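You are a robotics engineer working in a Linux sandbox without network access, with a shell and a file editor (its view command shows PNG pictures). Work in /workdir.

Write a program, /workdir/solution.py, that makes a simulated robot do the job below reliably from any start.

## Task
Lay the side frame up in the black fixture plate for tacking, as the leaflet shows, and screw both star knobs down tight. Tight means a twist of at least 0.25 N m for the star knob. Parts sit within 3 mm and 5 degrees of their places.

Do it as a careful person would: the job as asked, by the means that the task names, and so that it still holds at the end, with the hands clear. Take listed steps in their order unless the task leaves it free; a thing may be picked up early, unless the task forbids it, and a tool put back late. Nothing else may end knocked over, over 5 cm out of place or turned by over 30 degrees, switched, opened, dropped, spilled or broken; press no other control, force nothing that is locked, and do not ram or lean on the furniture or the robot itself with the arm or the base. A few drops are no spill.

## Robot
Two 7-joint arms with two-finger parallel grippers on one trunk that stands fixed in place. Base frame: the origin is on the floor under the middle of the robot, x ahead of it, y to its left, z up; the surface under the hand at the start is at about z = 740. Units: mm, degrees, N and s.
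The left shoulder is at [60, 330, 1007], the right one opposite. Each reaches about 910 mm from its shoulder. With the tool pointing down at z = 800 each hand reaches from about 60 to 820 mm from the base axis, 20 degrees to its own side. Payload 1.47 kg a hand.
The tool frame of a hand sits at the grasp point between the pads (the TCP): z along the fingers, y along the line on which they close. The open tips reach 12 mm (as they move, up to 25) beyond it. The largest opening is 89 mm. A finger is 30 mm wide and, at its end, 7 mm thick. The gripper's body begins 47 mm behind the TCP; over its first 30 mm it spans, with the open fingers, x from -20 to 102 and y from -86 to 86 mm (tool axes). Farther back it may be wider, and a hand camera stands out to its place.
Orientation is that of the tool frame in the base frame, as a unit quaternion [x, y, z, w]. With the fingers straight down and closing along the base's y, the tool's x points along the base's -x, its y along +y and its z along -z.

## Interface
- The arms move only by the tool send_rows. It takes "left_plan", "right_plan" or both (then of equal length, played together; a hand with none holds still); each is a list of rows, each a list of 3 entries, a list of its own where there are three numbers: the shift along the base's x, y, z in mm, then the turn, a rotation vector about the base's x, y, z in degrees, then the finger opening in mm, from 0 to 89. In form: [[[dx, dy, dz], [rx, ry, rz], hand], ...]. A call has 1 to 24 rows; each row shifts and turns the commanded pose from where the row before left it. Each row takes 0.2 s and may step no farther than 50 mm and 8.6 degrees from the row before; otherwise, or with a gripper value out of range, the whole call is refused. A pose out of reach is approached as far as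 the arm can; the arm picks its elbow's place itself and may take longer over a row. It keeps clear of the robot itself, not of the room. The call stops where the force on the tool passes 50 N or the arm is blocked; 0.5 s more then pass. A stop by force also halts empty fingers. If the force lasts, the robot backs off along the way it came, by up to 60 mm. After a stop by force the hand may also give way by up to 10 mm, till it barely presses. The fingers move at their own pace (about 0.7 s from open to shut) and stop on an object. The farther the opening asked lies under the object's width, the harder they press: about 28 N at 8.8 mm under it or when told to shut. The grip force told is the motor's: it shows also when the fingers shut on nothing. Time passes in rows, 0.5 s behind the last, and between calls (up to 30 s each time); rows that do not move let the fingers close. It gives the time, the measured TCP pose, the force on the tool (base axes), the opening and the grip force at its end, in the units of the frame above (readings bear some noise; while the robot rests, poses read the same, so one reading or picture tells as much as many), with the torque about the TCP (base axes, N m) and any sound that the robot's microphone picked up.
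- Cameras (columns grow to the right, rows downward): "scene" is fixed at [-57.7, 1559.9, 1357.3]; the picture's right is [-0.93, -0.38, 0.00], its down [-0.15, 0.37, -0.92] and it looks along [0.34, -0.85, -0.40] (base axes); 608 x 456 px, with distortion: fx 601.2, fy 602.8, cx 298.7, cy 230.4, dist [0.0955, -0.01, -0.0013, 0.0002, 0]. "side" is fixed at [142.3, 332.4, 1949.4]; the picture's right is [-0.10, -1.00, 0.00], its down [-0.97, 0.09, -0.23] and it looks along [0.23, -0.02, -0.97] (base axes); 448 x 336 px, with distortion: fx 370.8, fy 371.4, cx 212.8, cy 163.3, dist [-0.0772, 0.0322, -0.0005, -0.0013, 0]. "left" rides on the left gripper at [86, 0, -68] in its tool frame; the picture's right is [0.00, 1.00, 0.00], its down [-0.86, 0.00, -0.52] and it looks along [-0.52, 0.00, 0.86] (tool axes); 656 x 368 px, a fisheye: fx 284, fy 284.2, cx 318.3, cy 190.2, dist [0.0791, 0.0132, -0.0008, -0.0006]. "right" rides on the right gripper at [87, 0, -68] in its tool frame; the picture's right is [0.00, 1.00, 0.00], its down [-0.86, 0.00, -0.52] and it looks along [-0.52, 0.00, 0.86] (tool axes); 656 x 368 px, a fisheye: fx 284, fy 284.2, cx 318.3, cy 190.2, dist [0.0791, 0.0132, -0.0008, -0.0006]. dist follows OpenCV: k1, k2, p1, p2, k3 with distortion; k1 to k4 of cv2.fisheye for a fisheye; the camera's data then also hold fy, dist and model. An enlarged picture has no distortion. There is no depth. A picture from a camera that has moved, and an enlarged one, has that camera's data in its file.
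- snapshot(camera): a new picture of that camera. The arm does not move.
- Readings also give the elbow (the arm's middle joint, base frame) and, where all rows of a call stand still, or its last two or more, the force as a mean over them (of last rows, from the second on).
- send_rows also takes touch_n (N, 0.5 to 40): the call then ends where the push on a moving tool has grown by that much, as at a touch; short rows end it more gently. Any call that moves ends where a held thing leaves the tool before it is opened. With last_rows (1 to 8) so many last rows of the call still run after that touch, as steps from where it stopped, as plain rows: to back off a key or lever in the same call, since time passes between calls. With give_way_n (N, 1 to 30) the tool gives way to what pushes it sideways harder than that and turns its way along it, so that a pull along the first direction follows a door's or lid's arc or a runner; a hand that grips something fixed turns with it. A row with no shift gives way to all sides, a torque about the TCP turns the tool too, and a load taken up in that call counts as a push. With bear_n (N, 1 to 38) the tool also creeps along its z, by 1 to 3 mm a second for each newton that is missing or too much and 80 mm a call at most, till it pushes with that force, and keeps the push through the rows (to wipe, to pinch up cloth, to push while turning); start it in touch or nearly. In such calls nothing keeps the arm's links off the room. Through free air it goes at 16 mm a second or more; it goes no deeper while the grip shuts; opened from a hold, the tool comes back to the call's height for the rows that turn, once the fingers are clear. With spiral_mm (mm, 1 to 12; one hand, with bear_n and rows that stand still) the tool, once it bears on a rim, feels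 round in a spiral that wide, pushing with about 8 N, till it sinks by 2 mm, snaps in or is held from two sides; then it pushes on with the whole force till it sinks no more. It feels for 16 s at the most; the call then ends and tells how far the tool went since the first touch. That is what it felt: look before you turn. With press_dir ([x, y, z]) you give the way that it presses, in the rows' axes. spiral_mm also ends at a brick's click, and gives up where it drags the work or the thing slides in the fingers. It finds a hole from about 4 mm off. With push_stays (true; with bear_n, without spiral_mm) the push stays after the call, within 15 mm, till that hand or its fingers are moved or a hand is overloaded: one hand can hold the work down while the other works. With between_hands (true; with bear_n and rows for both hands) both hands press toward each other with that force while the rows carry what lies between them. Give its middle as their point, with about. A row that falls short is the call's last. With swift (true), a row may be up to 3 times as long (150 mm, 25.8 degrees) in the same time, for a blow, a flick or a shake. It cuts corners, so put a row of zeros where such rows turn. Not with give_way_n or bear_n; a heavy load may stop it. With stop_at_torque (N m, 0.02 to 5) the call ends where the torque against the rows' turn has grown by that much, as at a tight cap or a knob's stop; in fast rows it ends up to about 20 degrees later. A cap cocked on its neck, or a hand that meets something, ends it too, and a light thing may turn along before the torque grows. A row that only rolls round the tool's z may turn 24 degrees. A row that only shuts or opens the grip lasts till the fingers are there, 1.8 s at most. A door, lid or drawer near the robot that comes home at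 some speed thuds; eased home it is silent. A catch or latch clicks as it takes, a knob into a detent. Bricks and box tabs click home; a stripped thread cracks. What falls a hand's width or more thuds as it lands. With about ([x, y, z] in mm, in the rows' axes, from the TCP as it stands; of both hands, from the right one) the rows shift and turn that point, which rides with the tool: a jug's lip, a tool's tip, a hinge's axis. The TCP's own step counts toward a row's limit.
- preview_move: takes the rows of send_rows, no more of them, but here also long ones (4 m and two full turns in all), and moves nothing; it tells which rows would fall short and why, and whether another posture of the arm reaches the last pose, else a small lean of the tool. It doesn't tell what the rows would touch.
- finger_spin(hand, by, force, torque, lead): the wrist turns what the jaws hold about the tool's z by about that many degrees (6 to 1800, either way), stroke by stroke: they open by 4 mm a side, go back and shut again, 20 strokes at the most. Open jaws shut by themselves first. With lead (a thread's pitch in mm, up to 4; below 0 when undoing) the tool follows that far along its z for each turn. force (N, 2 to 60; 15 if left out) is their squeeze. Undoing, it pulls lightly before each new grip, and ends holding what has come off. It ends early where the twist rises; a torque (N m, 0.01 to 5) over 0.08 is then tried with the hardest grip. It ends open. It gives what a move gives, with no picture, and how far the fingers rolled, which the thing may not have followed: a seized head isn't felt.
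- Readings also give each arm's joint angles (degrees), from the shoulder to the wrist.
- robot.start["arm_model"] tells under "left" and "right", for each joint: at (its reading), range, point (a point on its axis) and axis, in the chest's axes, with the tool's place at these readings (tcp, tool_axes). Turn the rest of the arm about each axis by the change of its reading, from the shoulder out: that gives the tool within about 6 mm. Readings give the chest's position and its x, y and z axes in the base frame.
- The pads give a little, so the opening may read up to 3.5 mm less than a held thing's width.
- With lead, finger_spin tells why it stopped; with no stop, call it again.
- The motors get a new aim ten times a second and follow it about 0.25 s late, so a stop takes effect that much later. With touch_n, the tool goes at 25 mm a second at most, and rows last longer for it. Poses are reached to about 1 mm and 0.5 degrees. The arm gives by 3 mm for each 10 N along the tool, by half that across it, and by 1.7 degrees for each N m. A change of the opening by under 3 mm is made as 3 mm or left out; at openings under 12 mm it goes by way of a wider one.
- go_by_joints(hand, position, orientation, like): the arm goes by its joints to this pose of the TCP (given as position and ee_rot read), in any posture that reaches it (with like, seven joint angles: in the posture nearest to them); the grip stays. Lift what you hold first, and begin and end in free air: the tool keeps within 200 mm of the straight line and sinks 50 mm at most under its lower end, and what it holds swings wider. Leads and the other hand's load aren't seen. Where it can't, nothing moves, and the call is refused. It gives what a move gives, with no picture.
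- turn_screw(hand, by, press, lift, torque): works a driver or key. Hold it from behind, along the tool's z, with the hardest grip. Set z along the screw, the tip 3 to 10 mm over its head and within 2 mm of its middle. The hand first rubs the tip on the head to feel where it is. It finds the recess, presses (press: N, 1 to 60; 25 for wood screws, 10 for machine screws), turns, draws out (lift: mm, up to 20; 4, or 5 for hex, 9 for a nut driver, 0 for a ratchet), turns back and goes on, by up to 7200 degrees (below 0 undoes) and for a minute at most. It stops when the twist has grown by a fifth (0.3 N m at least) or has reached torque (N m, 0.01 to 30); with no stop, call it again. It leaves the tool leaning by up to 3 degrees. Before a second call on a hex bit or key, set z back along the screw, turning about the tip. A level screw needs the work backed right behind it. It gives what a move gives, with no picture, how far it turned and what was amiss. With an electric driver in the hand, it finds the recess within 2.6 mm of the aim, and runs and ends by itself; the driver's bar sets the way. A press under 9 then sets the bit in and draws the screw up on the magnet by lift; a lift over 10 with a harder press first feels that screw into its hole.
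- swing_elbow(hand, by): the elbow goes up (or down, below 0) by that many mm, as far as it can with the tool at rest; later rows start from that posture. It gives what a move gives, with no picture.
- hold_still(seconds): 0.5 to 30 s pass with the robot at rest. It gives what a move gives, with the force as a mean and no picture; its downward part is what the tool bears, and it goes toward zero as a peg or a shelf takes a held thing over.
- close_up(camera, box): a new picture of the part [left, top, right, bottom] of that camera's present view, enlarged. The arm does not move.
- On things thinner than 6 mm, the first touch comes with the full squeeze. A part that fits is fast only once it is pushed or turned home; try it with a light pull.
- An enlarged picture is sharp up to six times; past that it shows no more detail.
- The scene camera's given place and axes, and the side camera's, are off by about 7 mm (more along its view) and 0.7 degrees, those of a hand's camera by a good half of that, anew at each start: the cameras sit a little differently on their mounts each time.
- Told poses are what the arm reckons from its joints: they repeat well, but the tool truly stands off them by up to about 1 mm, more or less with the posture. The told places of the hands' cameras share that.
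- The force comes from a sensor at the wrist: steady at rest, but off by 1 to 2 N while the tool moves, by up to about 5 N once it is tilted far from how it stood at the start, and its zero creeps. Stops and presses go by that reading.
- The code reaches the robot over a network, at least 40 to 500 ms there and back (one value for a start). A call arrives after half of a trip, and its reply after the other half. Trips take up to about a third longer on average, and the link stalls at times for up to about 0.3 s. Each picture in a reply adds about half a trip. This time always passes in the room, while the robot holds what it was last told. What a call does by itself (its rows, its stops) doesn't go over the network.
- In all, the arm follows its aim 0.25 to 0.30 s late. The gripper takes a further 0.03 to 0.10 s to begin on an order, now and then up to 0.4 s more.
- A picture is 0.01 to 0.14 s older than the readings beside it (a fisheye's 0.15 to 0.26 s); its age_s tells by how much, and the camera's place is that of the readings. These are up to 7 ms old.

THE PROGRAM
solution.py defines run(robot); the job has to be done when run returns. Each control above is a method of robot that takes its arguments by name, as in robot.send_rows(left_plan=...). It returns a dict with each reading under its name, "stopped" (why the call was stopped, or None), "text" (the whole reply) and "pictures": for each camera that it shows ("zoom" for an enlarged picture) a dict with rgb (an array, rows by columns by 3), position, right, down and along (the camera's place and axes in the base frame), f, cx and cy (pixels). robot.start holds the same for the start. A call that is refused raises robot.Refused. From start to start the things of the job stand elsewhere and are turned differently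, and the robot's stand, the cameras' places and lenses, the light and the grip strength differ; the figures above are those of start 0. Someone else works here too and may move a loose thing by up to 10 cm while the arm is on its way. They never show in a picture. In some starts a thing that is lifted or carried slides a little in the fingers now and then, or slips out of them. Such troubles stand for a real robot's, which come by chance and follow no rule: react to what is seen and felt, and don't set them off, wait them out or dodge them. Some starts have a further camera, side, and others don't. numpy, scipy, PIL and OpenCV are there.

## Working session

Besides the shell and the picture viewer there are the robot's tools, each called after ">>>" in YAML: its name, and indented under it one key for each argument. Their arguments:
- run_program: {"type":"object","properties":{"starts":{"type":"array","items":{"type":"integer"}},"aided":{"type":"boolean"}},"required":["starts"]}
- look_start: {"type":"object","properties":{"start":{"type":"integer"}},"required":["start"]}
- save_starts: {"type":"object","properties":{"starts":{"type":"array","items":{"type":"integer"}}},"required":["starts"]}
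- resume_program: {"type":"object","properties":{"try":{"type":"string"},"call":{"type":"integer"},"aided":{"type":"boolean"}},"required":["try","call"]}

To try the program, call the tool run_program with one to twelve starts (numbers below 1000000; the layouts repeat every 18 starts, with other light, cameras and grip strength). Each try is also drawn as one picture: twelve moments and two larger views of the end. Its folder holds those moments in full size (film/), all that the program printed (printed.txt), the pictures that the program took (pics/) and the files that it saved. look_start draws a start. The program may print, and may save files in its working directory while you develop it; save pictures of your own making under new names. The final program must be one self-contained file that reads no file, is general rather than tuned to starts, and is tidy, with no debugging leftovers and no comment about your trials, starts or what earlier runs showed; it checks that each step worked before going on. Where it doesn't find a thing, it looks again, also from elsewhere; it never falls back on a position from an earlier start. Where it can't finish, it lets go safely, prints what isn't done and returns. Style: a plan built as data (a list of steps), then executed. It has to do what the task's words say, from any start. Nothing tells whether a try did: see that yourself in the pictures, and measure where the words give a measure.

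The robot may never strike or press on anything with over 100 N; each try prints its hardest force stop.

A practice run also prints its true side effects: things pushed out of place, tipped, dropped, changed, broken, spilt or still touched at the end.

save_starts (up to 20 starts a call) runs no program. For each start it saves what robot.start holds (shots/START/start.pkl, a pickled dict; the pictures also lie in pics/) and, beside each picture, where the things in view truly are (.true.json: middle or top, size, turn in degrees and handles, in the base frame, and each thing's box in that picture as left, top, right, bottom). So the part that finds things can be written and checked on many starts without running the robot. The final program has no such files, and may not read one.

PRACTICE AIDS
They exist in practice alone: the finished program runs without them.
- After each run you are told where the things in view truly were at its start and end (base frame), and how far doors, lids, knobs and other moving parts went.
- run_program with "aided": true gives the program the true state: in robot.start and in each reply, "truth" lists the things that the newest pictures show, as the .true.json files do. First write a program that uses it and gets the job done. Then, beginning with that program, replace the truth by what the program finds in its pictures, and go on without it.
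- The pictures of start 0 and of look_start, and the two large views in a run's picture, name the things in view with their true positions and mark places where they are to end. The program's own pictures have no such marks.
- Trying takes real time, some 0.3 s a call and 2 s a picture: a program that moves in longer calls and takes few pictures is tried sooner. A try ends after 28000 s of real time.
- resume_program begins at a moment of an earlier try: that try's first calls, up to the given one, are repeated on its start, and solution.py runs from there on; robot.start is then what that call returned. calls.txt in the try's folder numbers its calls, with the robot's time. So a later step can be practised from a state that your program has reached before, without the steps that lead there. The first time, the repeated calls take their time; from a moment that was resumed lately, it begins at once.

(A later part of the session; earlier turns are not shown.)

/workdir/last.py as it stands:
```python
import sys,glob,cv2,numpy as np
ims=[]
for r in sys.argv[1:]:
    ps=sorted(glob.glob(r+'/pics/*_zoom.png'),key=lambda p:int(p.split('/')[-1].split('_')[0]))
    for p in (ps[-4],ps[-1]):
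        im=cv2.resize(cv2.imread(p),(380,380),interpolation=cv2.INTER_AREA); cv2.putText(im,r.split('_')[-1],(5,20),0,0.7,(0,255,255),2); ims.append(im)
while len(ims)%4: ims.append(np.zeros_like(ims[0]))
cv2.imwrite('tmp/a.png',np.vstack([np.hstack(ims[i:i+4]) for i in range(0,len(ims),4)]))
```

>>> run_program:
  starts: [264,265,266,267,268,269]

```text
start 264: the program ran to its end; ended at 1167 s after 608 calls; force stops 0; side effects: none; picture: runs/057_start264/film.png
truly, at the start (base frame, mm): locating pin middle [703.0, 257.0, 782.0], turned -69.0 degrees; corner gusset middle [360.0, 464.0, 751.0], turned 162.0 degrees; locating pin middle [704.0, 53.0, 782.0], turned -3.0 degrees; corner gusset middle [481.0, 454.0, 751.0], turned 120.0 degrees; locating pin middle [761.0, -242.0, 782.0], turned 15.0 degrees; corner gusset middle [607.0, 446.0, 751.0], turned -64.0 degrees; locating pin middle [826.0, -21.0, 782.0], turned -82.0 degrees; corner gusset middle [381.0, 194.0, 751.0], turned 142.0 degrees; short cross tube middle [412.0, -47.0, 760.0], turned -2.0 degrees; short cross tube middle [388.0, -124.0, 760.0], turned -15.0 degrees; short cross tube middle [402.0, -280.0, 760.0], turned 66.0 degrees; drilled rail middle [470.0, 555.0, 760.0], turned 0.0 degrees; clamp bar middle [515.0, -117.0, 747.0], turned -83.0 degrees; thrust collar middle [428.0, 64.0, 746.0], turned 13.0 degrees; drilled rail middle [517.0, 668.0, 760.0], turned 7.0 degrees; clamp bar middle [572.0, -346.0, 747.0], turned -32.0 degrees
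truly, at the end (base frame, mm): locating pin middle [635.0, 60.0, 789.0], turned -90.0 degrees; corner gusset middle [495.0, 80.0, 824.0], turned -180.0 degrees; locating pin middle [635.0, 340.0, 789.0], turned 18.0 degrees; corner gusset middle [495.0, 320.0, 824.0], turned 90.0 degrees; locating pin middle [475.0, 60.0, 789.0], turned 45.0 degrees; corner gusset middle [615.0, 320.0, 824.0], turned 0.0 degrees; locating pin middle [475.0, 340.0, 789.0], turned -39.0 degrees; corner gusset middle [615.0, 79.0, 824.0], turned -90.0 degrees; short cross tube middle [555.0, 200.0, 793.0], turned 0.0 degrees; short cross tube middle [556.0, 341.0, 793.0], turned 0.0 degrees; short cross tube middle [555.0, 60.0, 793.0], turned -180.0 degrees; drilled rail middle [635.0, 199.0, 793.0], turned -90.0 degrees; clamp bar middle [555.0, 262.0, 820.0], turned 0.0 degrees; thrust collar middle [555.0, 138.0, 833.0], turned 44.0 degrees; drilled rail middle [475.0, 199.0, 793.0], turned -90.0 degrees; clamp bar middle [555.0, 138.0, 820.0], turned 0.0 degrees
cross tube (0, -140): the fingers met something on their way to the cross tube
cross tube (0, -140): the cross tube is no longer where it was

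start 265: the program ran to its end; ended at 1365 s after 656 calls; force stops 0; side effects: none; picture: runs/057_start265/film.png
truly, at the start (base frame, mm): locating pin middle [523.0, 80.0, 782.0], turned -74.0 degrees; corner gusset middle [333.0, 574.0, 751.0], turned -10.0 degrees; locating pin middle [694.0, -58.0, 782.0], turned 56.0 degrees; corner gusset middle [498.0, 526.0, 751.0], turned 7.0 degrees; locating pin middle [522.0, -67.0, 782.0], turned 57.0 degrees; corner gusset middle [740.0, 497.0, 751.0], turned -72.0 degrees; locating pin middle [793.0, -76.0, 782.0], turned -111.0 degrees; corner gusset middle [365.0, 221.0, 751.0], turned -47.0 degrees; short cross tube middle [404.0, 38.0, 760.0], turned 11.0 degrees; short cross tube middle [392.0, -44.0, 760.0], turned -3.0 degrees; short cross tube middle [393.0, -123.0, 760.0], turned 8.0 degrees; drilled rail middle [529.0, 670.0, 760.0], turned -2.0 degrees; clamp bar middle [455.0, -209.0, 747.0], turned -4.0 degrees; thrust collar middle [365.0, 426.0, 746.0], turned -86.0 degrees; drilled rail middle [471.0, 760.0, 760.0], turned -7.0 degrees; clamp bar middle [581.0, -30.0, 747.0], turned -90.0 degrees
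truly, at the end (base frame, mm): locating pin middle [635.0, 440.0, 789.0], turned -28.0 degrees; corner gusset middle [496.0, 420.0, 824.0], turned 90.0 degrees; locating pin middle [475.0, 440.0, 789.0], turned 101.0 degrees; corner gusset middle [496.0, 180.0, 824.0], turned 180.0 degrees; locating pin middle [635.0, 160.0, 789.0], turned 90.0 degrees; corner gusset middle [616.0, 180.0, 824.0], turned -90.0 degrees; locating pin middle [475.0, 160.0, 789.0], turned -81.0 degrees; corner gusset middle [616.0, 420.0, 824.0], turned 0.0 degrees; short cross tube middle [555.0, 300.0, 793.0], turned 0.0 degrees; short cross tube middle [555.0, 440.0, 793.0], turned 0.0 degrees; short cross tube middle [554.0, 160.0, 793.0], turned 0.0 degrees; drilled rail middle [636.0, 300.0, 793.0], turned -90.0 degrees; clamp bar middle [554.0, 363.0, 820.0], turned 179.0 degrees; thrust collar middle [555.0, 362.0, 833.0], turned -101.0 degrees; drilled rail middle [475.0, 301.0, 793.0], turned -90.0 degrees; clamp bar middle [554.0, 238.0, 820.0], turned 0.0 degrees
clamp bar (0, 62): the clamp bar slipped out of the fingers
collar (0, 62): the collar slipped out of the fingers

start 266: the program ran to its end; ended at 1300 s after 606 calls; force stops 0; side effects: none; picture: runs/057_start266/film.png
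truly, at the start (base frame, mm): locating pin middle [683.0, 130.0, 782.0], turned -82.0 degrees; corner gusset middle [384.0, 347.0, 751.0], turned -93.0 degrees; locating pin middle [533.0, -349.0, 782.0], turned -30.0 degrees; corner gusset middle [509.0, 351.0, 751.0], turned 124.0 degrees; locating pin middle [684.0, -215.0, 782.0], turned -120.0 degrees; corner gusset middle [644.0, 359.0, 751.0], turned 106.0 degrees; locating pin middle [786.0, -266.0, 782.0], turned -53.0 degrees; corner gusset middle [356.0, 93.0, 751.0], turned -24.0 degrees; short cross tube middle [392.0, -136.0, 760.0], turned 9.0 degrees; short cross tube middle [395.0, -439.0, 760.0], turned -6.0 degrees; short cross tube middle [436.0, -331.0, 760.0], turned -69.0 degrees; drilled rail middle [491.0, 466.0, 760.0], turned -3.0 degrees; clamp bar middle [514.0, -217.0, 747.0], turned -86.0 degrees; thrust collar middle [369.0, 270.0, 746.0], turned 68.0 degrees; drilled rail middle [681.0, 574.0, 760.0], turned 13.0 degrees; clamp bar middle [579.0, -225.0, 747.0], turned -87.0 degrees
truly, at the end (base frame, mm): locating pin middle [635.0, 241.0, 789.0], turned -75.0 degrees; corner gusset middle [616.0, -20.0, 824.0], turned -90.0 degrees; locating pin middle [635.0, -39.0, 789.0], turned 0.0 degrees; corner gusset middle [496.0, -20.0, 824.0], turned 180.0 degrees; locating pin middle [475.0, 241.0, 789.0], turned -75.0 degrees; corner gusset middle [496.0, 221.0, 824.0], turned 90.0 degrees; locating pin middle [475.0, -39.0, 789.0], turned -21.0 degrees; corner gusset middle [616.0, 221.0, 824.0], turned 0.0 degrees; short cross tube middle [556.0, 241.0, 793.0], turned 0.0 degrees; short cross tube middle [556.0, -40.0, 793.0], turned 0.0 degrees; short cross tube middle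 [555.0, 101.0, 793.0], turned 0.0 degrees; drilled rail middle [475.0, 101.0, 793.0], turned -90.0 degrees; clamp bar middle [556.0, 163.0, 820.0], turned 0.0 degrees; thrust collar middle [555.0, 38.0, 833.0], turned 53.0 degrees; drilled rail middle [636.0, 101.0, 793.0], turned -90.0 degrees; clamp bar middle [556.0, 39.0, 820.0], turned 0.0 degrees

start 267: the program ran to its end; ended at 1162 s after 601 calls; force stops 0; side effects: none; picture: runs/057_start267/film.png
truly, at the start (base frame, mm): locating pin middle [737.0, 22.0, 782.0], turned 85.0 degrees; corner gusset middle [437.0, 550.0, 751.0], turned -81.0 degrees; locating pin middle [746.0, 143.0, 782.0], turned 16.0 degrees; corner gusset middle [574.0, 493.0, 751.0], turned -87.0 degrees; locating pin middle [465.0, -237.0, 782.0], turned 46.0 degrees; corner gusset middle [716.0, 472.0, 751.0], turned 12.0 degrees; locating pin middle [798.0, -54.0, 782.0], turned 174.0 degrees; corner gusset middle [442.0, 253.0, 751.0], turned 120.0 degrees; short cross tube middle [596.0, -272.0, 760.0], turned 29.0 degrees; short cross tube middle [438.0, -93.0, 760.0], turned 3.0 degrees; short cross tube middle [476.0, -160.0, 760.0], turned 5.0 degrees; drilled rail middle [661.0, 617.0, 760.0], turned 3.0 degrees; clamp bar middle [574.0, -46.0, 747.0], turned -94.0 degrees; thrust collar middle [461.0, 136.0, 746.0], turned -139.0 degrees; drilled rail middle [582.0, 738.0, 760.0], turned 167.0 degrees; clamp bar middle [633.0, -61.0, 747.0], turned -89.0 degrees
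truly, at the end (base frame, mm): locating pin middle [525.0, 390.0, 789.0], turned 110.0 degrees; corner gusset middle [665.0, 371.0, 824.0], turned 0.0 degrees; locating pin middle [685.0, 110.0, 789.0], turned 15.0 degrees; corner gusset middle [665.0, 131.0, 824.0], turned -90.0 degrees; locating pin middle [684.0, 390.0, 789.0], turned 105.0 degrees; corner gusset middle [545.0, 370.0, 824.0], turned 90.0 degrees; locating pin middle [525.0, 110.0, 789.0], turned 160.0 degrees; corner gusset middle [544.0, 130.0, 824.0], turned 180.0 degrees; short cross tube middle [605.0, 111.0, 793.0], turned 0.0 degrees; short cross tube middle [605.0, 391.0, 793.0], turned 0.0 degrees; short cross tube middle [605.0, 250.0, 793.0], turned 0.0 degrees; drilled rail middle [524.0, 249.0, 793.0], turned -90.0 degrees; clamp bar middle [604.0, 312.0, 820.0], turned 0.0 degrees; thrust collar middle [605.0, 188.0, 833.0], turned -108.0 degrees; drilled rail middle [685.0, 250.0, 793.0], turned 90.0 degrees; clamp bar middle [605.0, 188.0, 820.0], turned 0.0 degrees
rail (80, 0): the rail was not gripped at its middle

start 268: the program ran to its end; ended at 1254 s after 598 calls; force stops 0; side effects: none; picture: runs/057_start268/film.png
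truly, at the start (base frame, mm): locating pin middle [254.0, 35.0, 782.0], turned 160.0 degrees; corner gusset middle [293.0, 385.0, 751.0], turned -175.0 degrees; locating pin middle [580.0, -207.0, 782.0], turned 85.0 degrees; corner gusset middle [419.0, 407.0, 751.0], turned 162.0 degrees; locating pin middle [605.0, -159.0, 782.0], turned 149.0 degrees; corner gusset middle [606.0, 417.0, 751.0], turned -164.0 degrees; locating pin middle [380.0, -52.0, 782.0], turned -46.0 degrees; corner gusset middle [291.0, 165.0, 751.0], turned 100.0 degrees; short cross tube middle [271.0, -104.0, 760.0], turned 6.0 degrees; short cross tube middle [277.0, -353.0, 760.0], turned 163.0 degrees; short cross tube middle [522.0, -373.0, 760.0], turned 167.0 degrees; drilled rail middle [405.0, 510.0, 760.0], turned 0.0 degrees; clamp bar middle [418.0, -180.0, 747.0], turned -90.0 degrees; thrust collar middle [280.0, -22.0, 746.0], turned 58.0 degrees; drilled rail middle [403.0, 659.0, 760.0], turned 170.0 degrees; clamp bar middle [475.0, -157.0, 747.0], turned -90.0 degrees
truly, at the end (base frame, mm): locating pin middle [535.0, 10.0, 789.0], turned -168.0 degrees; corner gusset middle [395.0, 30.0, 824.0], turned -180.0 degrees; locating pin middle [375.0, 290.0, 789.0], turned 147.0 degrees; corner gusset middle [515.0, 269.0, 824.0], turned 0.0 degrees; locating pin middle [375.0, 10.0, 789.0], turned 148.0 degrees; corner gusset middle [515.0, 29.0, 824.0], turned -90.0 degrees; locating pin middle [535.0, 290.0, 789.0], turned -2.0 degrees; corner gusset middle [395.0, 269.0, 824.0], turned 90.0 degrees; short cross tube middle [456.0, 289.0, 793.0], turned 0.0 degrees; short cross tube middle [455.0, 149.0, 793.0], turned 180.0 degrees; short cross tube middle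 [456.0, 11.0, 793.0], turned 180.0 degrees; drilled rail middle [536.0, 149.0, 793.0], turned -90.0 degrees; clamp bar middle [454.0, 211.0, 820.0], turned 0.0 degrees; thrust collar middle [455.0, 212.0, 833.0], turned 103.0 degrees; drilled rail middle [375.0, 149.0, 793.0], turned 90.0 degrees; clamp bar middle [454.0, 87.0, 820.0], turned -1.0 degrees

start 269: the program ran to its end; ended at 1407 s after 610 calls; force stops 0; side effects: none; picture: runs/057_start269/film.png
truly, at the start (base frame, mm): locating pin middle [305.0, -48.0, 782.0], turned 11.0 degrees; corner gusset middle [273.0, 361.0, 751.0], turned -100.0 degrees; locating pin middle [602.0, 35.0, 782.0], turned -22.0 degrees; corner gusset middle [416.0, 366.0, 751.0], turned -80.0 degrees; locating pin middle [551.0, -372.0, 782.0], turned 59.0 degrees; corner gusset middle [533.0, 360.0, 751.0], turned -161.0 degrees; locating pin middle [576.0, -321.0, 782.0], turned 75.0 degrees; corner gusset middle [300.0, 87.0, 751.0], turned 91.0 degrees; short cross tube middle [413.0, -396.0, 760.0], turned -35.0 degrees; short cross tube middle [601.0, -120.0, 760.0], turned 87.0 degrees; short cross tube middle [285.0, -383.0, 760.0], turned -127.0 degrees; drilled rail middle [373.0, 450.0, 760.0], turned 0.0 degrees; clamp bar middle [303.0, -227.0, 747.0], turned 156.0 degrees; thrust collar middle [282.0, 181.0, 746.0], turned 88.0 degrees; drilled rail middle [449.0, 551.0, 760.0], turned 13.0 degrees; clamp bar middle [452.0, -189.0, 747.0], turned -96.0 degrees
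truly, at the end (base frame, mm): locating pin middle [535.0, -40.0, 789.0], turned 29.0 degrees; corner gusset middle [395.0, -20.0, 824.0], turned -180.0 degrees; locating pin middle [535.0, 240.0, 789.0], turned -15.0 degrees; corner gusset middle [515.0, 220.0, 824.0], turned 0.0 degrees; locating pin middle [375.0, -40.0, 789.0], turned 105.0 degrees; corner gusset middle [516.0, -20.0, 824.0], turned -90.0 degrees; locating pin middle [375.0, 240.0, 789.0], turned 135.0 degrees; corner gusset middle [395.0, 220.0, 824.0], turned 90.0 degrees; short cross tube middle [456.0, -40.0, 793.0], turned 0.0 degrees; short cross tube middle [455.0, 241.0, 793.0], turned 180.0 degrees; short cross tube middle [456.0, 100.0, 793.0], turned 0.0 degrees; drilled rail middle [374.0, 101.0, 793.0], turned -90.0 degrees; clamp bar middle [455.0, 163.0, 820.0], turned -180.0 degrees; thrust collar middle [455.0, 38.0, 833.0], turned 87.0 degrees; drilled rail middle [536.0, 99.0, 793.0], turned -90.0 degrees; clamp bar middle [456.0, 38.0, 820.0], turned 0.0 degrees
cross tube (0, -140): the cross tube is no longer where it was
```

```bash
cd /workdir; python3 last.py runs/057*
```

```text
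(no output)
```

View /workdir/tmp/a.png

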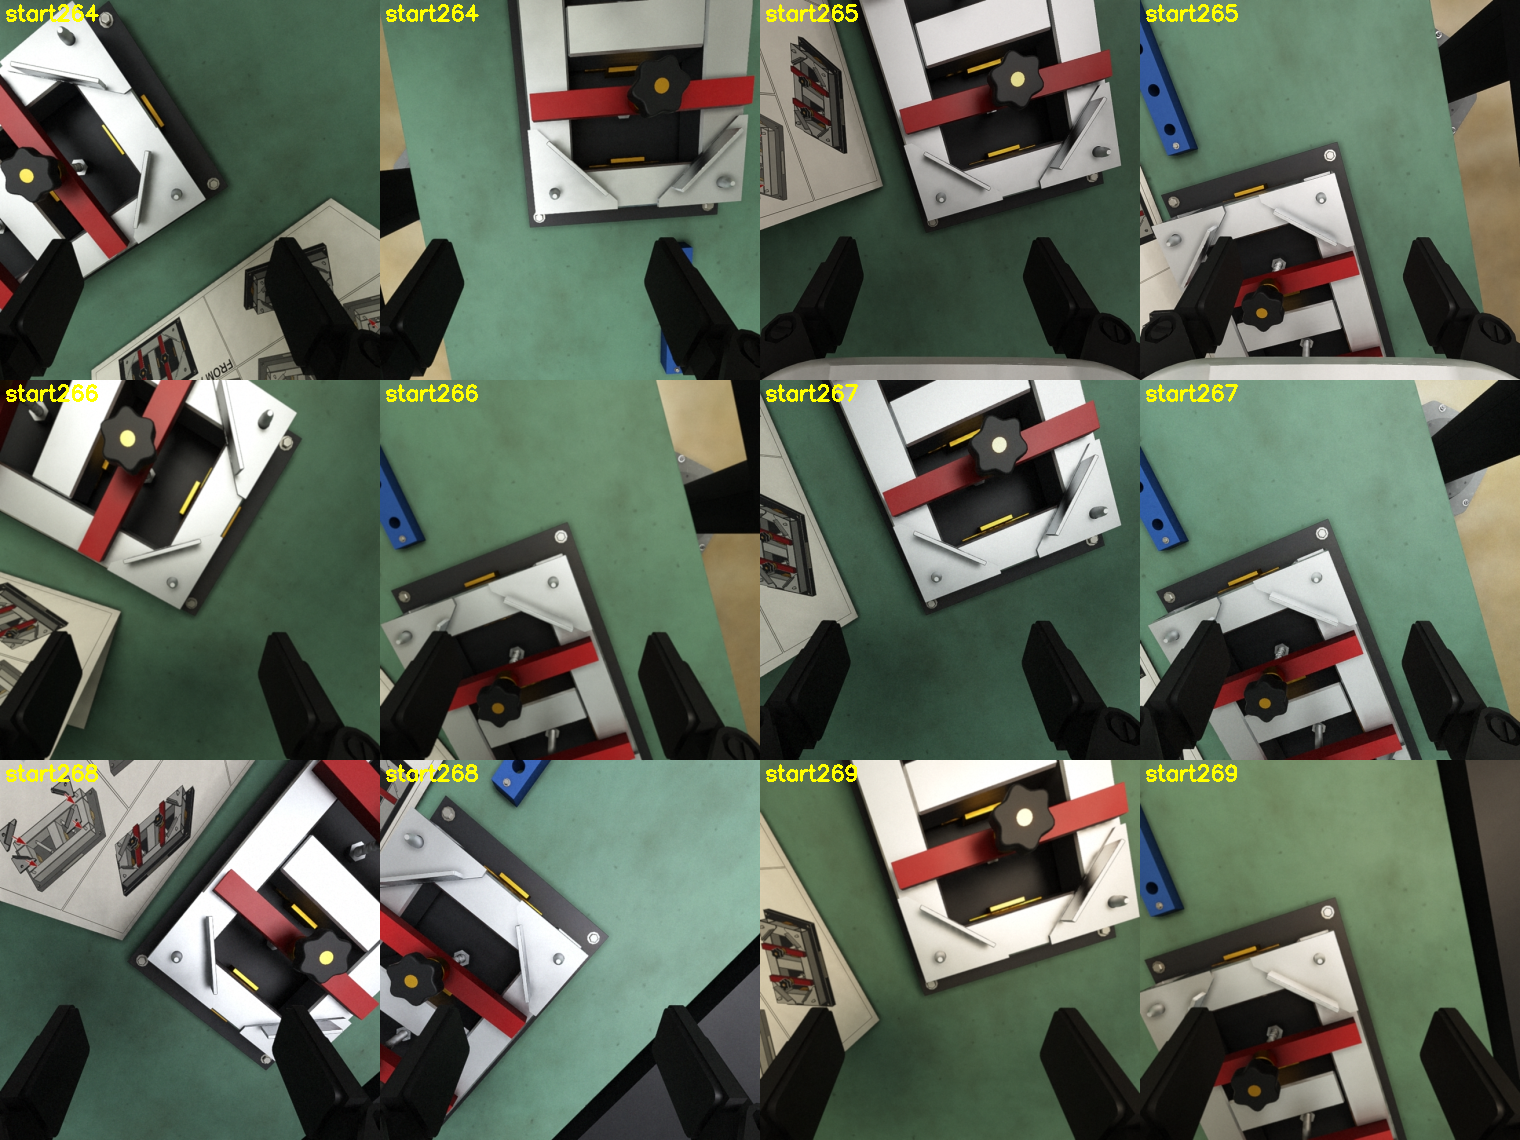

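>>> run_program:
  starts: [270,271,272,273,274,275]

```text
start 270: the program ran to its end; ended at 1197 s after 578 calls; force stops 0; side effects: none; picture: runs/058_start270/film.png
truly, at the start (base frame, mm): locating pin middle [652.0, -133.0, 782.0], turned 151.0 degrees; corner gusset middle [282.0, 575.0, 751.0], turned 131.0 degrees; locating pin middle [377.0, -133.0, 782.0], turned -85.0 degrees; corner gusset middle [406.0, 538.0, 751.0], turned -94.0 degrees; locating pin middle [643.0, 16.0, 782.0], turned 176.0 degrees; corner gusset middle [566.0, 553.0, 751.0], turned -90.0 degrees; locating pin middle [361.0, -89.0, 782.0], turned 118.0 degrees; corner gusset middle [299.0, 275.0, 751.0], turned 116.0 degrees; short cross tube middle [279.0, 55.0, 760.0], turned -24.0 degrees; short cross tube middle [317.0, -34.0, 760.0], turned 5.0 degrees; short cross tube middle [255.0, -172.0, 760.0], turned -69.0 degrees; drilled rail middle [389.0, 816.0, 760.0], turned 172.0 degrees; clamp bar middle [419.0, -4.0, 747.0], turned -95.0 degrees; thrust collar middle [457.0, 650.0, 746.0], turned 3.0 degrees; drilled rail middle [413.0, 728.0, 760.0], turned -1.0 degrees; clamp bar middle [473.0, -54.0, 747.0], turned -93.0 degrees
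truly, at the end (base frame, mm): locating pin middle [375.0, 160.0, 789.0], turned 165.0 degrees; corner gusset middle [396.0, 420.0, 824.0], turned 90.0 degrees; locating pin middle [535.0, 160.0, 789.0], turned -49.0 degrees; corner gusset middle [516.0, 420.0, 824.0], turned 1.0 degrees; locating pin middle [535.0, 440.0, 789.0], turned -139.0 degrees; corner gusset middle [515.0, 180.0, 824.0], turned -90.0 degrees; locating pin middle [375.0, 440.0, 789.0], turned -167.0 degrees; corner gusset middle [396.0, 180.0, 824.0], turned -180.0 degrees; short cross tube middle [455.0, 300.0, 793.0], turned 0.0 degrees; short cross tube middle [456.0, 160.0, 793.0], turned 0.0 degrees; short cross tube middle [456.0, 440.0, 793.0], turned 0.0 degrees; drilled rail middle [375.0, 300.0, 793.0], turned 90.0 degrees; clamp bar middle [456.0, 238.0, 820.0], turned 0.0 degrees; thrust collar middle [455.0, 362.0, 833.0], turned -28.0 degrees; drilled rail middle [536.0, 301.0, 793.0], turned -90.0 degrees; clamp bar middle [455.0, 362.0, 820.0], turned 0.0 degrees

start 271: the program ran to its end; ended at 1245 s after 598 calls; force stops 0; side effects: none; picture: runs/058_start271/film.png
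truly, at the start (base frame, mm): locating pin middle [612.0, -160.0, 782.0], turned -148.0 degrees; corner gusset middle [286.0, 495.0, 751.0], turned -87.0 degrees; locating pin middle [578.0, 17.0, 782.0], turned -173.0 degrees; corner gusset middle [400.0, 518.0, 751.0], turned -90.0 degrees; locating pin middle [650.0, -12.0, 782.0], turned -23.0 degrees; corner gusset middle [536.0, 498.0, 751.0], turned 110.0 degrees; locating pin middle [300.0, -110.0, 782.0], turned 85.0 degrees; corner gusset middle [296.0, 267.0, 751.0], turned 168.0 degrees; short cross tube middle [295.0, -4.0, 760.0], turned -169.0 degrees; short cross tube middle [387.0, -306.0, 760.0], turned -157.0 degrees; short cross tube middle [407.0, -222.0, 760.0], turned -179.0 degrees; drilled rail middle [394.0, 619.0, 760.0], turned -1.0 degrees; clamp bar middle [407.0, -82.0, 747.0], turned -94.0 degrees; thrust collar middle [205.0, 340.0, 746.0], turned -19.0 degrees; drilled rail middle [396.0, 724.0, 760.0], turned -16.0 degrees; clamp bar middle [471.0, -62.0, 747.0], turned -80.0 degrees
truly, at the end (base frame, mm): locating pin middle [375.0, 110.0, 789.0], turned -147.0 degrees; corner gusset middle [516.0, 370.0, 824.0], turned 0.0 degrees; locating pin middle [535.0, 110.0, 789.0], turned -172.0 degrees; corner gusset middle [516.0, 130.0, 824.0], turned -90.0 degrees; locating pin middle [535.0, 390.0, 789.0], turned 15.0 degrees; corner gusset middle [396.0, 370.0, 824.0], turned 90.0 degrees; locating pin middle [376.0, 390.0, 789.0], turned 165.0 degrees; corner gusset middle [394.0, 129.0, 824.0], turned 180.0 degrees; short cross tube middle [456.0, 389.0, 793.0], turned 180.0 degrees; short cross tube middle [456.0, 110.0, 793.0], turned 180.0 degrees; short cross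 tube middle [456.0, 250.0, 793.0], turned -180.0 degrees; drilled rail middle [536.0, 250.0, 793.0], turned -90.0 degrees; clamp bar middle [455.0, 187.0, 820.0], turned 0.0 degrees; thrust collar middle [456.0, 188.0, 833.0], turned -49.0 degrees; drilled rail middle [375.0, 249.0, 793.0], turned -90.0 degrees; clamp bar middle [456.0, 311.0, 820.0], turned 0.0 degrees

start 272: the program ran to its end; ended at 1540 s after 678 calls; force stops 0; side effects: none; picture: runs/058_start272/film.png
truly, at the start (base frame, mm): locating pin middle [360.0, 42.0, 782.0], turned 161.0 degrees; corner gusset middle [262.0, 513.0, 751.0], turned -99.0 degrees; locating pin middle [567.0, 41.0, 782.0], turned -155.0 degrees; corner gusset middle [390.0, 492.0, 751.0], turned -72.0 degrees; locating pin middle [413.0, -221.0, 782.0], turned -1.0 degrees; corner gusset middle [576.0, 513.0, 751.0], turned -110.0 degrees; locating pin middle [635.0, -171.0, 782.0], turned -30.0 degrees; corner gusset middle [234.0, 237.0, 751.0], turned -35.0 degrees; short cross tube middle [214.0, 35.0, 760.0], turned 85.0 degrees; short cross tube middle [289.0, -43.0, 760.0], turned 92.0 degrees; short cross tube middle [318.0, -296.0, 760.0], turned 7.0 degrees; drilled rail middle [475.0, 608.0, 760.0], turned 0.0 degrees; clamp bar middle [423.0, -92.0, 747.0], turned -83.0 degrees; thrust collar middle [320.0, 330.0, 746.0], turned -2.0 degrees; drilled rail middle [457.0, 693.0, 760.0], turned -5.0 degrees; clamp bar middle [482.0, -53.0, 747.0], turned -91.0 degrees
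truly, at the end (base frame, mm): locating pin middle [535.0, 110.0, 789.0], turned 175.0 degrees; corner gusset middle [394.0, 370.0, 824.0], turned 90.0 degrees; locating pin middle [535.0, 390.0, 789.0], turned -127.0 degrees; corner gusset middle [516.0, 131.0, 824.0], turned -90.0 degrees; locating pin middle [375.0, 390.0, 789.0], turned 75.0 degrees; corner gusset middle [515.0, 371.0, 824.0], turned -1.0 degrees; locating pin middle [375.0, 110.0, 789.0], turned -29.0 degrees; corner gusset middle [396.0, 131.0, 824.0], turned -180.0 degrees; short cross tube middle [456.0, 111.0, 793.0], turned -180.0 degrees; short cross tube middle [456.0, 391.0, 793.0], turned -180.0 degrees; short cross tube middle [456.0, 250.0, 793.0], turned 0.0 degrees; drilled rail middle [535.0, 250.0, 793.0], turned -90.0 degrees; clamp bar middle [455.0, 312.0, 820.0], turned -1.0 degrees; thrust collar middle [455.0, 189.0, 833.0], turned -63.0 degrees; drilled rail middle [375.0, 250.0, 793.0], turned -90.0 degrees; clamp bar middle [456.0, 189.0, 820.0], turned 0.0 degrees
cross tube (0, 0): the cross tube slipped out of the fingers
cross tube (0, -140): the cross tube is no longer where it was
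gusset (-80, 140): the gusset slipped out of the fingers

start 273: the program ran to its end; ended at 1303 s after 615 calls; force stops 0; side effects: none; picture: runs/058_start273/film.png
truly, at the start (base frame, mm): locating pin middle [510.0, -71.0, 782.0], turned 91.0 degrees; corner gusset middle [387.0, 535.0, 751.0], turned -93.0 degrees; locating pin middle [767.0, -119.0, 782.0], turned -139.0 degrees; corner gusset middle [491.0, 490.0, 751.0], turned -86.0 degrees; locating pin middle [703.0, 37.0, 782.0], turned -73.0 degrees; corner gusset middle [619.0, 504.0, 751.0], turned 155.0 degrees; locating pin middle [625.0, -222.0, 782.0], turned 130.0 degrees; corner gusset middle [359.0, 243.0, 751.0], turned -135.0 degrees; short cross tube middle [368.0, -16.0, 760.0], turned 0.0 degrees; short cross tube middle [415.0, -80.0, 760.0], turned 0.0 degrees; short cross tube middle [467.0, -141.0, 760.0], turned 2.0 degrees; drilled rail middle [505.0, 610.0, 760.0], turned 0.0 degrees; clamp bar middle [528.0, 33.0, 747.0], turned 178.0 degrees; thrust collar middle [342.0, 344.0, 746.0], turned -85.0 degrees; drilled rail middle [539.0, 732.0, 760.0], turned 10.0 degrees; clamp bar middle [572.0, -80.0, 747.0], turned -90.0 degrees
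truly, at the end (base frame, mm): locating pin middle [635.0, 390.0, 789.0], turned 135.0 degrees; corner gusset middle [616.0, 370.0, 824.0], turned 0.0 degrees; locating pin middle [475.0, 110.0, 789.0], turned -107.0 degrees; corner gusset middle [496.0, 130.0, 824.0], turned -180.0 degrees; locating pin middle [635.0, 110.0, 789.0], turned -75.0 degrees; corner gusset middle [496.0, 370.0, 824.0], turned 90.0 degrees; locating pin middle [475.0, 390.0, 789.0], turned -145.0 degrees; corner gusset middle [616.0, 130.0, 824.0], turned -90.0 degrees; short cross tube middle [556.0, 390.0, 793.0], turned 0.0 degrees; short cross tube middle [554.0, 251.0, 793.0], turned 0.0 degrees; short cross tube middle [556.0, 110.0, 793.0], turned 0.0 degrees; drilled rail middle [475.0, 251.0, 793.0], turned -90.0 degrees; clamp bar middle [556.0, 187.0, 820.0], turned 0.0 degrees; thrust collar middle [555.0, 312.0, 833.0], turned -100.0 degrees; drilled rail middle [636.0, 251.0, 793.0], turned -90.0 degrees; clamp bar middle [554.0, 312.0, 820.0], turned 1.0 degrees

start 274: the program ran to its end; ended at 1370 s after 650 calls; force stops 0; side effects: none; picture: runs/058_start274/film.png
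truly, at the start (base frame, mm): locating pin middle [641.0, -264.0, 782.0], turned -43.0 degrees; corner gusset middle [421.0, 524.0, 751.0], turned -101.0 degrees; locating pin middle [608.0, -214.0, 782.0], turned 115.0 degrees; corner gusset middle [739.0, 506.0, 751.0], turned 175.0 degrees; locating pin middle [551.0, 34.0, 782.0], turned 95.0 degrees; corner gusset middle [606.0, 513.0, 751.0], turned 61.0 degrees; locating pin middle [732.0, 71.0, 782.0], turned 175.0 degrees; corner gusset middle [410.0, 278.0, 751.0], turned -76.0 degrees; short cross tube middle [450.0, -14.0, 760.0], turned 1.0 degrees; short cross tube middle [488.0, -89.0, 760.0], turned 0.0 degrees; short cross tube middle [519.0, -194.0, 760.0], turned -111.0 degrees; drilled rail middle [569.0, 612.0, 760.0], turned -1.0 degrees; clamp bar middle [797.0, -103.0, 747.0], turned -50.0 degrees; thrust collar middle [744.0, 292.0, 746.0], turned -99.0 degrees; drilled rail middle [568.0, 731.0, 760.0], turned 6.0 degrees; clamp bar middle [633.0, -89.0, 747.0], turned -88.0 degrees
truly, at the end (base frame, mm): locating pin middle [525.0, 111.0, 789.0], turned -15.0 degrees; corner gusset middle [546.0, 370.0, 824.0], turned 90.0 degrees; locating pin middle [525.0, 390.0, 789.0], turned 135.0 degrees; corner gusset middle [545.0, 131.0, 824.0], turned 180.0 degrees; locating pin middle [685.0, 390.0, 789.0], turned 124.0 degrees; corner gusset middle [666.0, 370.0, 824.0], turned 0.0 degrees; locating pin middle [685.0, 110.0, 789.0], turned 173.0 degrees; corner gusset middle [666.0, 130.0, 824.0], turned -90.0 degrees; short cross tube middle [606.0, 391.0, 793.0], turned 0.0 degrees; short cross tube middle [605.0, 250.0, 793.0], turned 0.0 degrees; short cross tube middle [606.0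, 110.0, 793.0], turned 0.0 degrees; drilled rail middle [686.0, 250.0, 793.0], turned -90.0 degrees; clamp bar middle [605.0, 189.0, 820.0], turned 0.0 degrees; thrust collar middle [605.0, 312.0, 833.0], turned -99.0 degrees; drilled rail middle [525.0, 251.0, 793.0], turned -90.0 degrees; clamp bar middle [605.0, 313.0, 820.0], turned 0.0 degrees
pin (80, 140): the pin slipped out of the fingers
gusset (80, -140): the gusset slipped out of the fingers

start 275: the program ran to its end; ended at 1262 s after 586 calls; force stops 0; side effects: none; picture: runs/058_start275/film.png
truly, at the start (base frame, mm): locating pin middle [687.0, 105.0, 782.0], turned 22.0 degrees; corner gusset middle [389.0, 351.0, 751.0], turned 10.0 degrees; locating pin middle [383.0, 56.0, 782.0], turned -106.0 degrees; corner gusset middle [508.0, 400.0, 751.0], turned -109.0 degrees; locating pin middle [403.0, -255.0, 782.0], turned -71.0 degrees; corner gusset middle [620.0, 421.0, 751.0], turned -88.0 degrees; locating pin middle [506.0, -146.0, 782.0], turned 171.0 degrees; corner gusset middle [374.0, 136.0, 751.0], turned 169.0 degrees; short cross tube middle [428.0, -383.0, 760.0], turned -119.0 degrees; short cross tube middle [399.0, -97.0, 760.0], turned -4.0 degrees; short cross tube middle [742.0, -332.0, 760.0], turned -177.0 degrees; drilled rail middle [469.0, 508.0, 760.0], turned -2.0 degrees; clamp bar middle [325.0, -245.0, 747.0], turned -93.0 degrees; thrust collar middle [311.0, 301.0, 746.0], turned 113.0 degrees; drilled rail middle [492.0, 600.0, 760.0], turned 178.0 degrees; clamp bar middle [572.0, -219.0, 747.0], turned -90.0 degrees
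truly, at the end (base frame, mm): locating pin middle [474.0, 290.0, 789.0], turned 45.0 degrees; corner gusset middle [615.0, 270.0, 824.0], turned 0.0 degrees; locating pin middle [475.0, 10.0, 789.0], turned -105.0 degrees; corner gusset middle [614.0, 30.0, 824.0], turned -90.0 degrees; locating pin middle [634.0, 10.0, 789.0], turned -45.0 degrees; corner gusset middle [494.0, 30.0, 824.0], turned 180.0 degrees; locating pin middle [635.0, 290.0, 789.0], turned -135.0 degrees; corner gusset middle [494.0, 270.0, 824.0], turned 90.0 degrees; short cross tube middle [556.0, 11.0, 793.0], turned 0.0 degrees; short cross tube middle [555.0, 291.0, 793.0], turned 0.0 degrees; short cross tube middle [556.0, 151.0, 793.0], turned -180.0 degrees; drilled rail middle [635.0, 149.0, 793.0], turned -90.0 degrees; clamp bar middle [555.0, 212.0, 820.0], turned 0.0 degrees; thrust collar middle [555.0, 213.0, 833.0], turned 112.0 degrees; drilled rail middle [474.0, 149.0, 793.0], turned 90.0 degrees; clamp bar middle [554.0, 89.0, 820.0], turned 0.0 degrees
```

```bash
cd /workdir; md5sum solution.py runs/057_start264/solution.py runs/058_start275/solution.py; python3 last.py runs/058*; grep -H . runs/057*/printed.txt runs/058*/printed.txt; python3 lint.py
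```

```text
0468df0c794dcb67360f01b9e9f4f6b6  solution.py
0468df0c794dcb67360f01b9e9f4f6b6  runs/057_start264/solution.py
0468df0c794dcb67360f01b9e9f4f6b6  runs/058_start275/solution.py
runs/057_start264/printed.txt:cross tube (0, -140): the fingers met something on their way to the cross tube
runs/057_start264/printed.txt:cross tube (0, -140): the cross tube is no longer where it was
runs/057_start265/printed.txt:clamp bar (0, 62): the clamp bar slipped out of the fingers
runs/057_start265/printed.txt:collar (0, 62): the collar slipped out of the fingers
runs/057_start267/printed.txt:rail (80, 0): the rail was not gripped at its middle
runs/057_start269/printed.txt:cross tube (0, -140): the cross tube is no longer where it was
runs/058_start272/printed.txt:cross tube (0, 0): the cross tube slipped out of the fingers
runs/058_start272/printed.txt:cross tube (0, -140): the cross tube is no longer where it was
runs/058_start272/printed.txt:gusset (-80, 140): the gusset slipped out of the fingers
runs/058_start274/printed.txt:pin (80, 140): the pin slipped out of the fingers
runs/058_start274/printed.txt:gusset (80, -140): the gusset slipped out of the fingers
unused run
unused top run
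```

View /workdir/tmp/a.png

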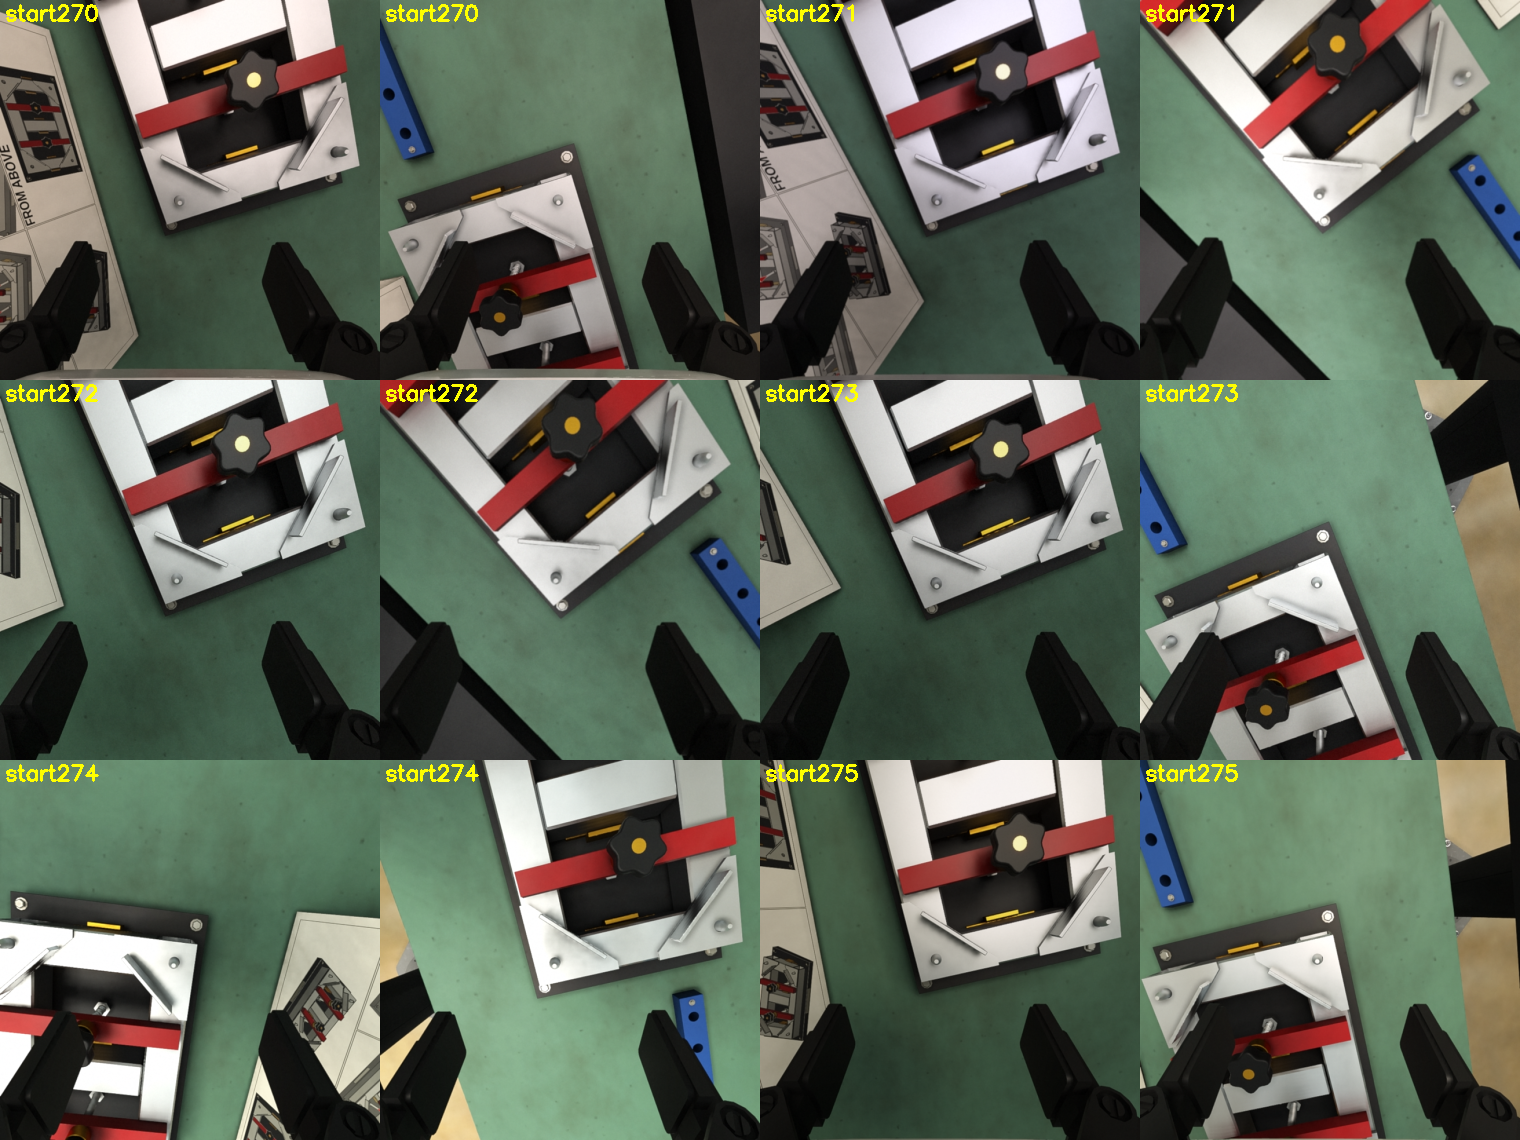

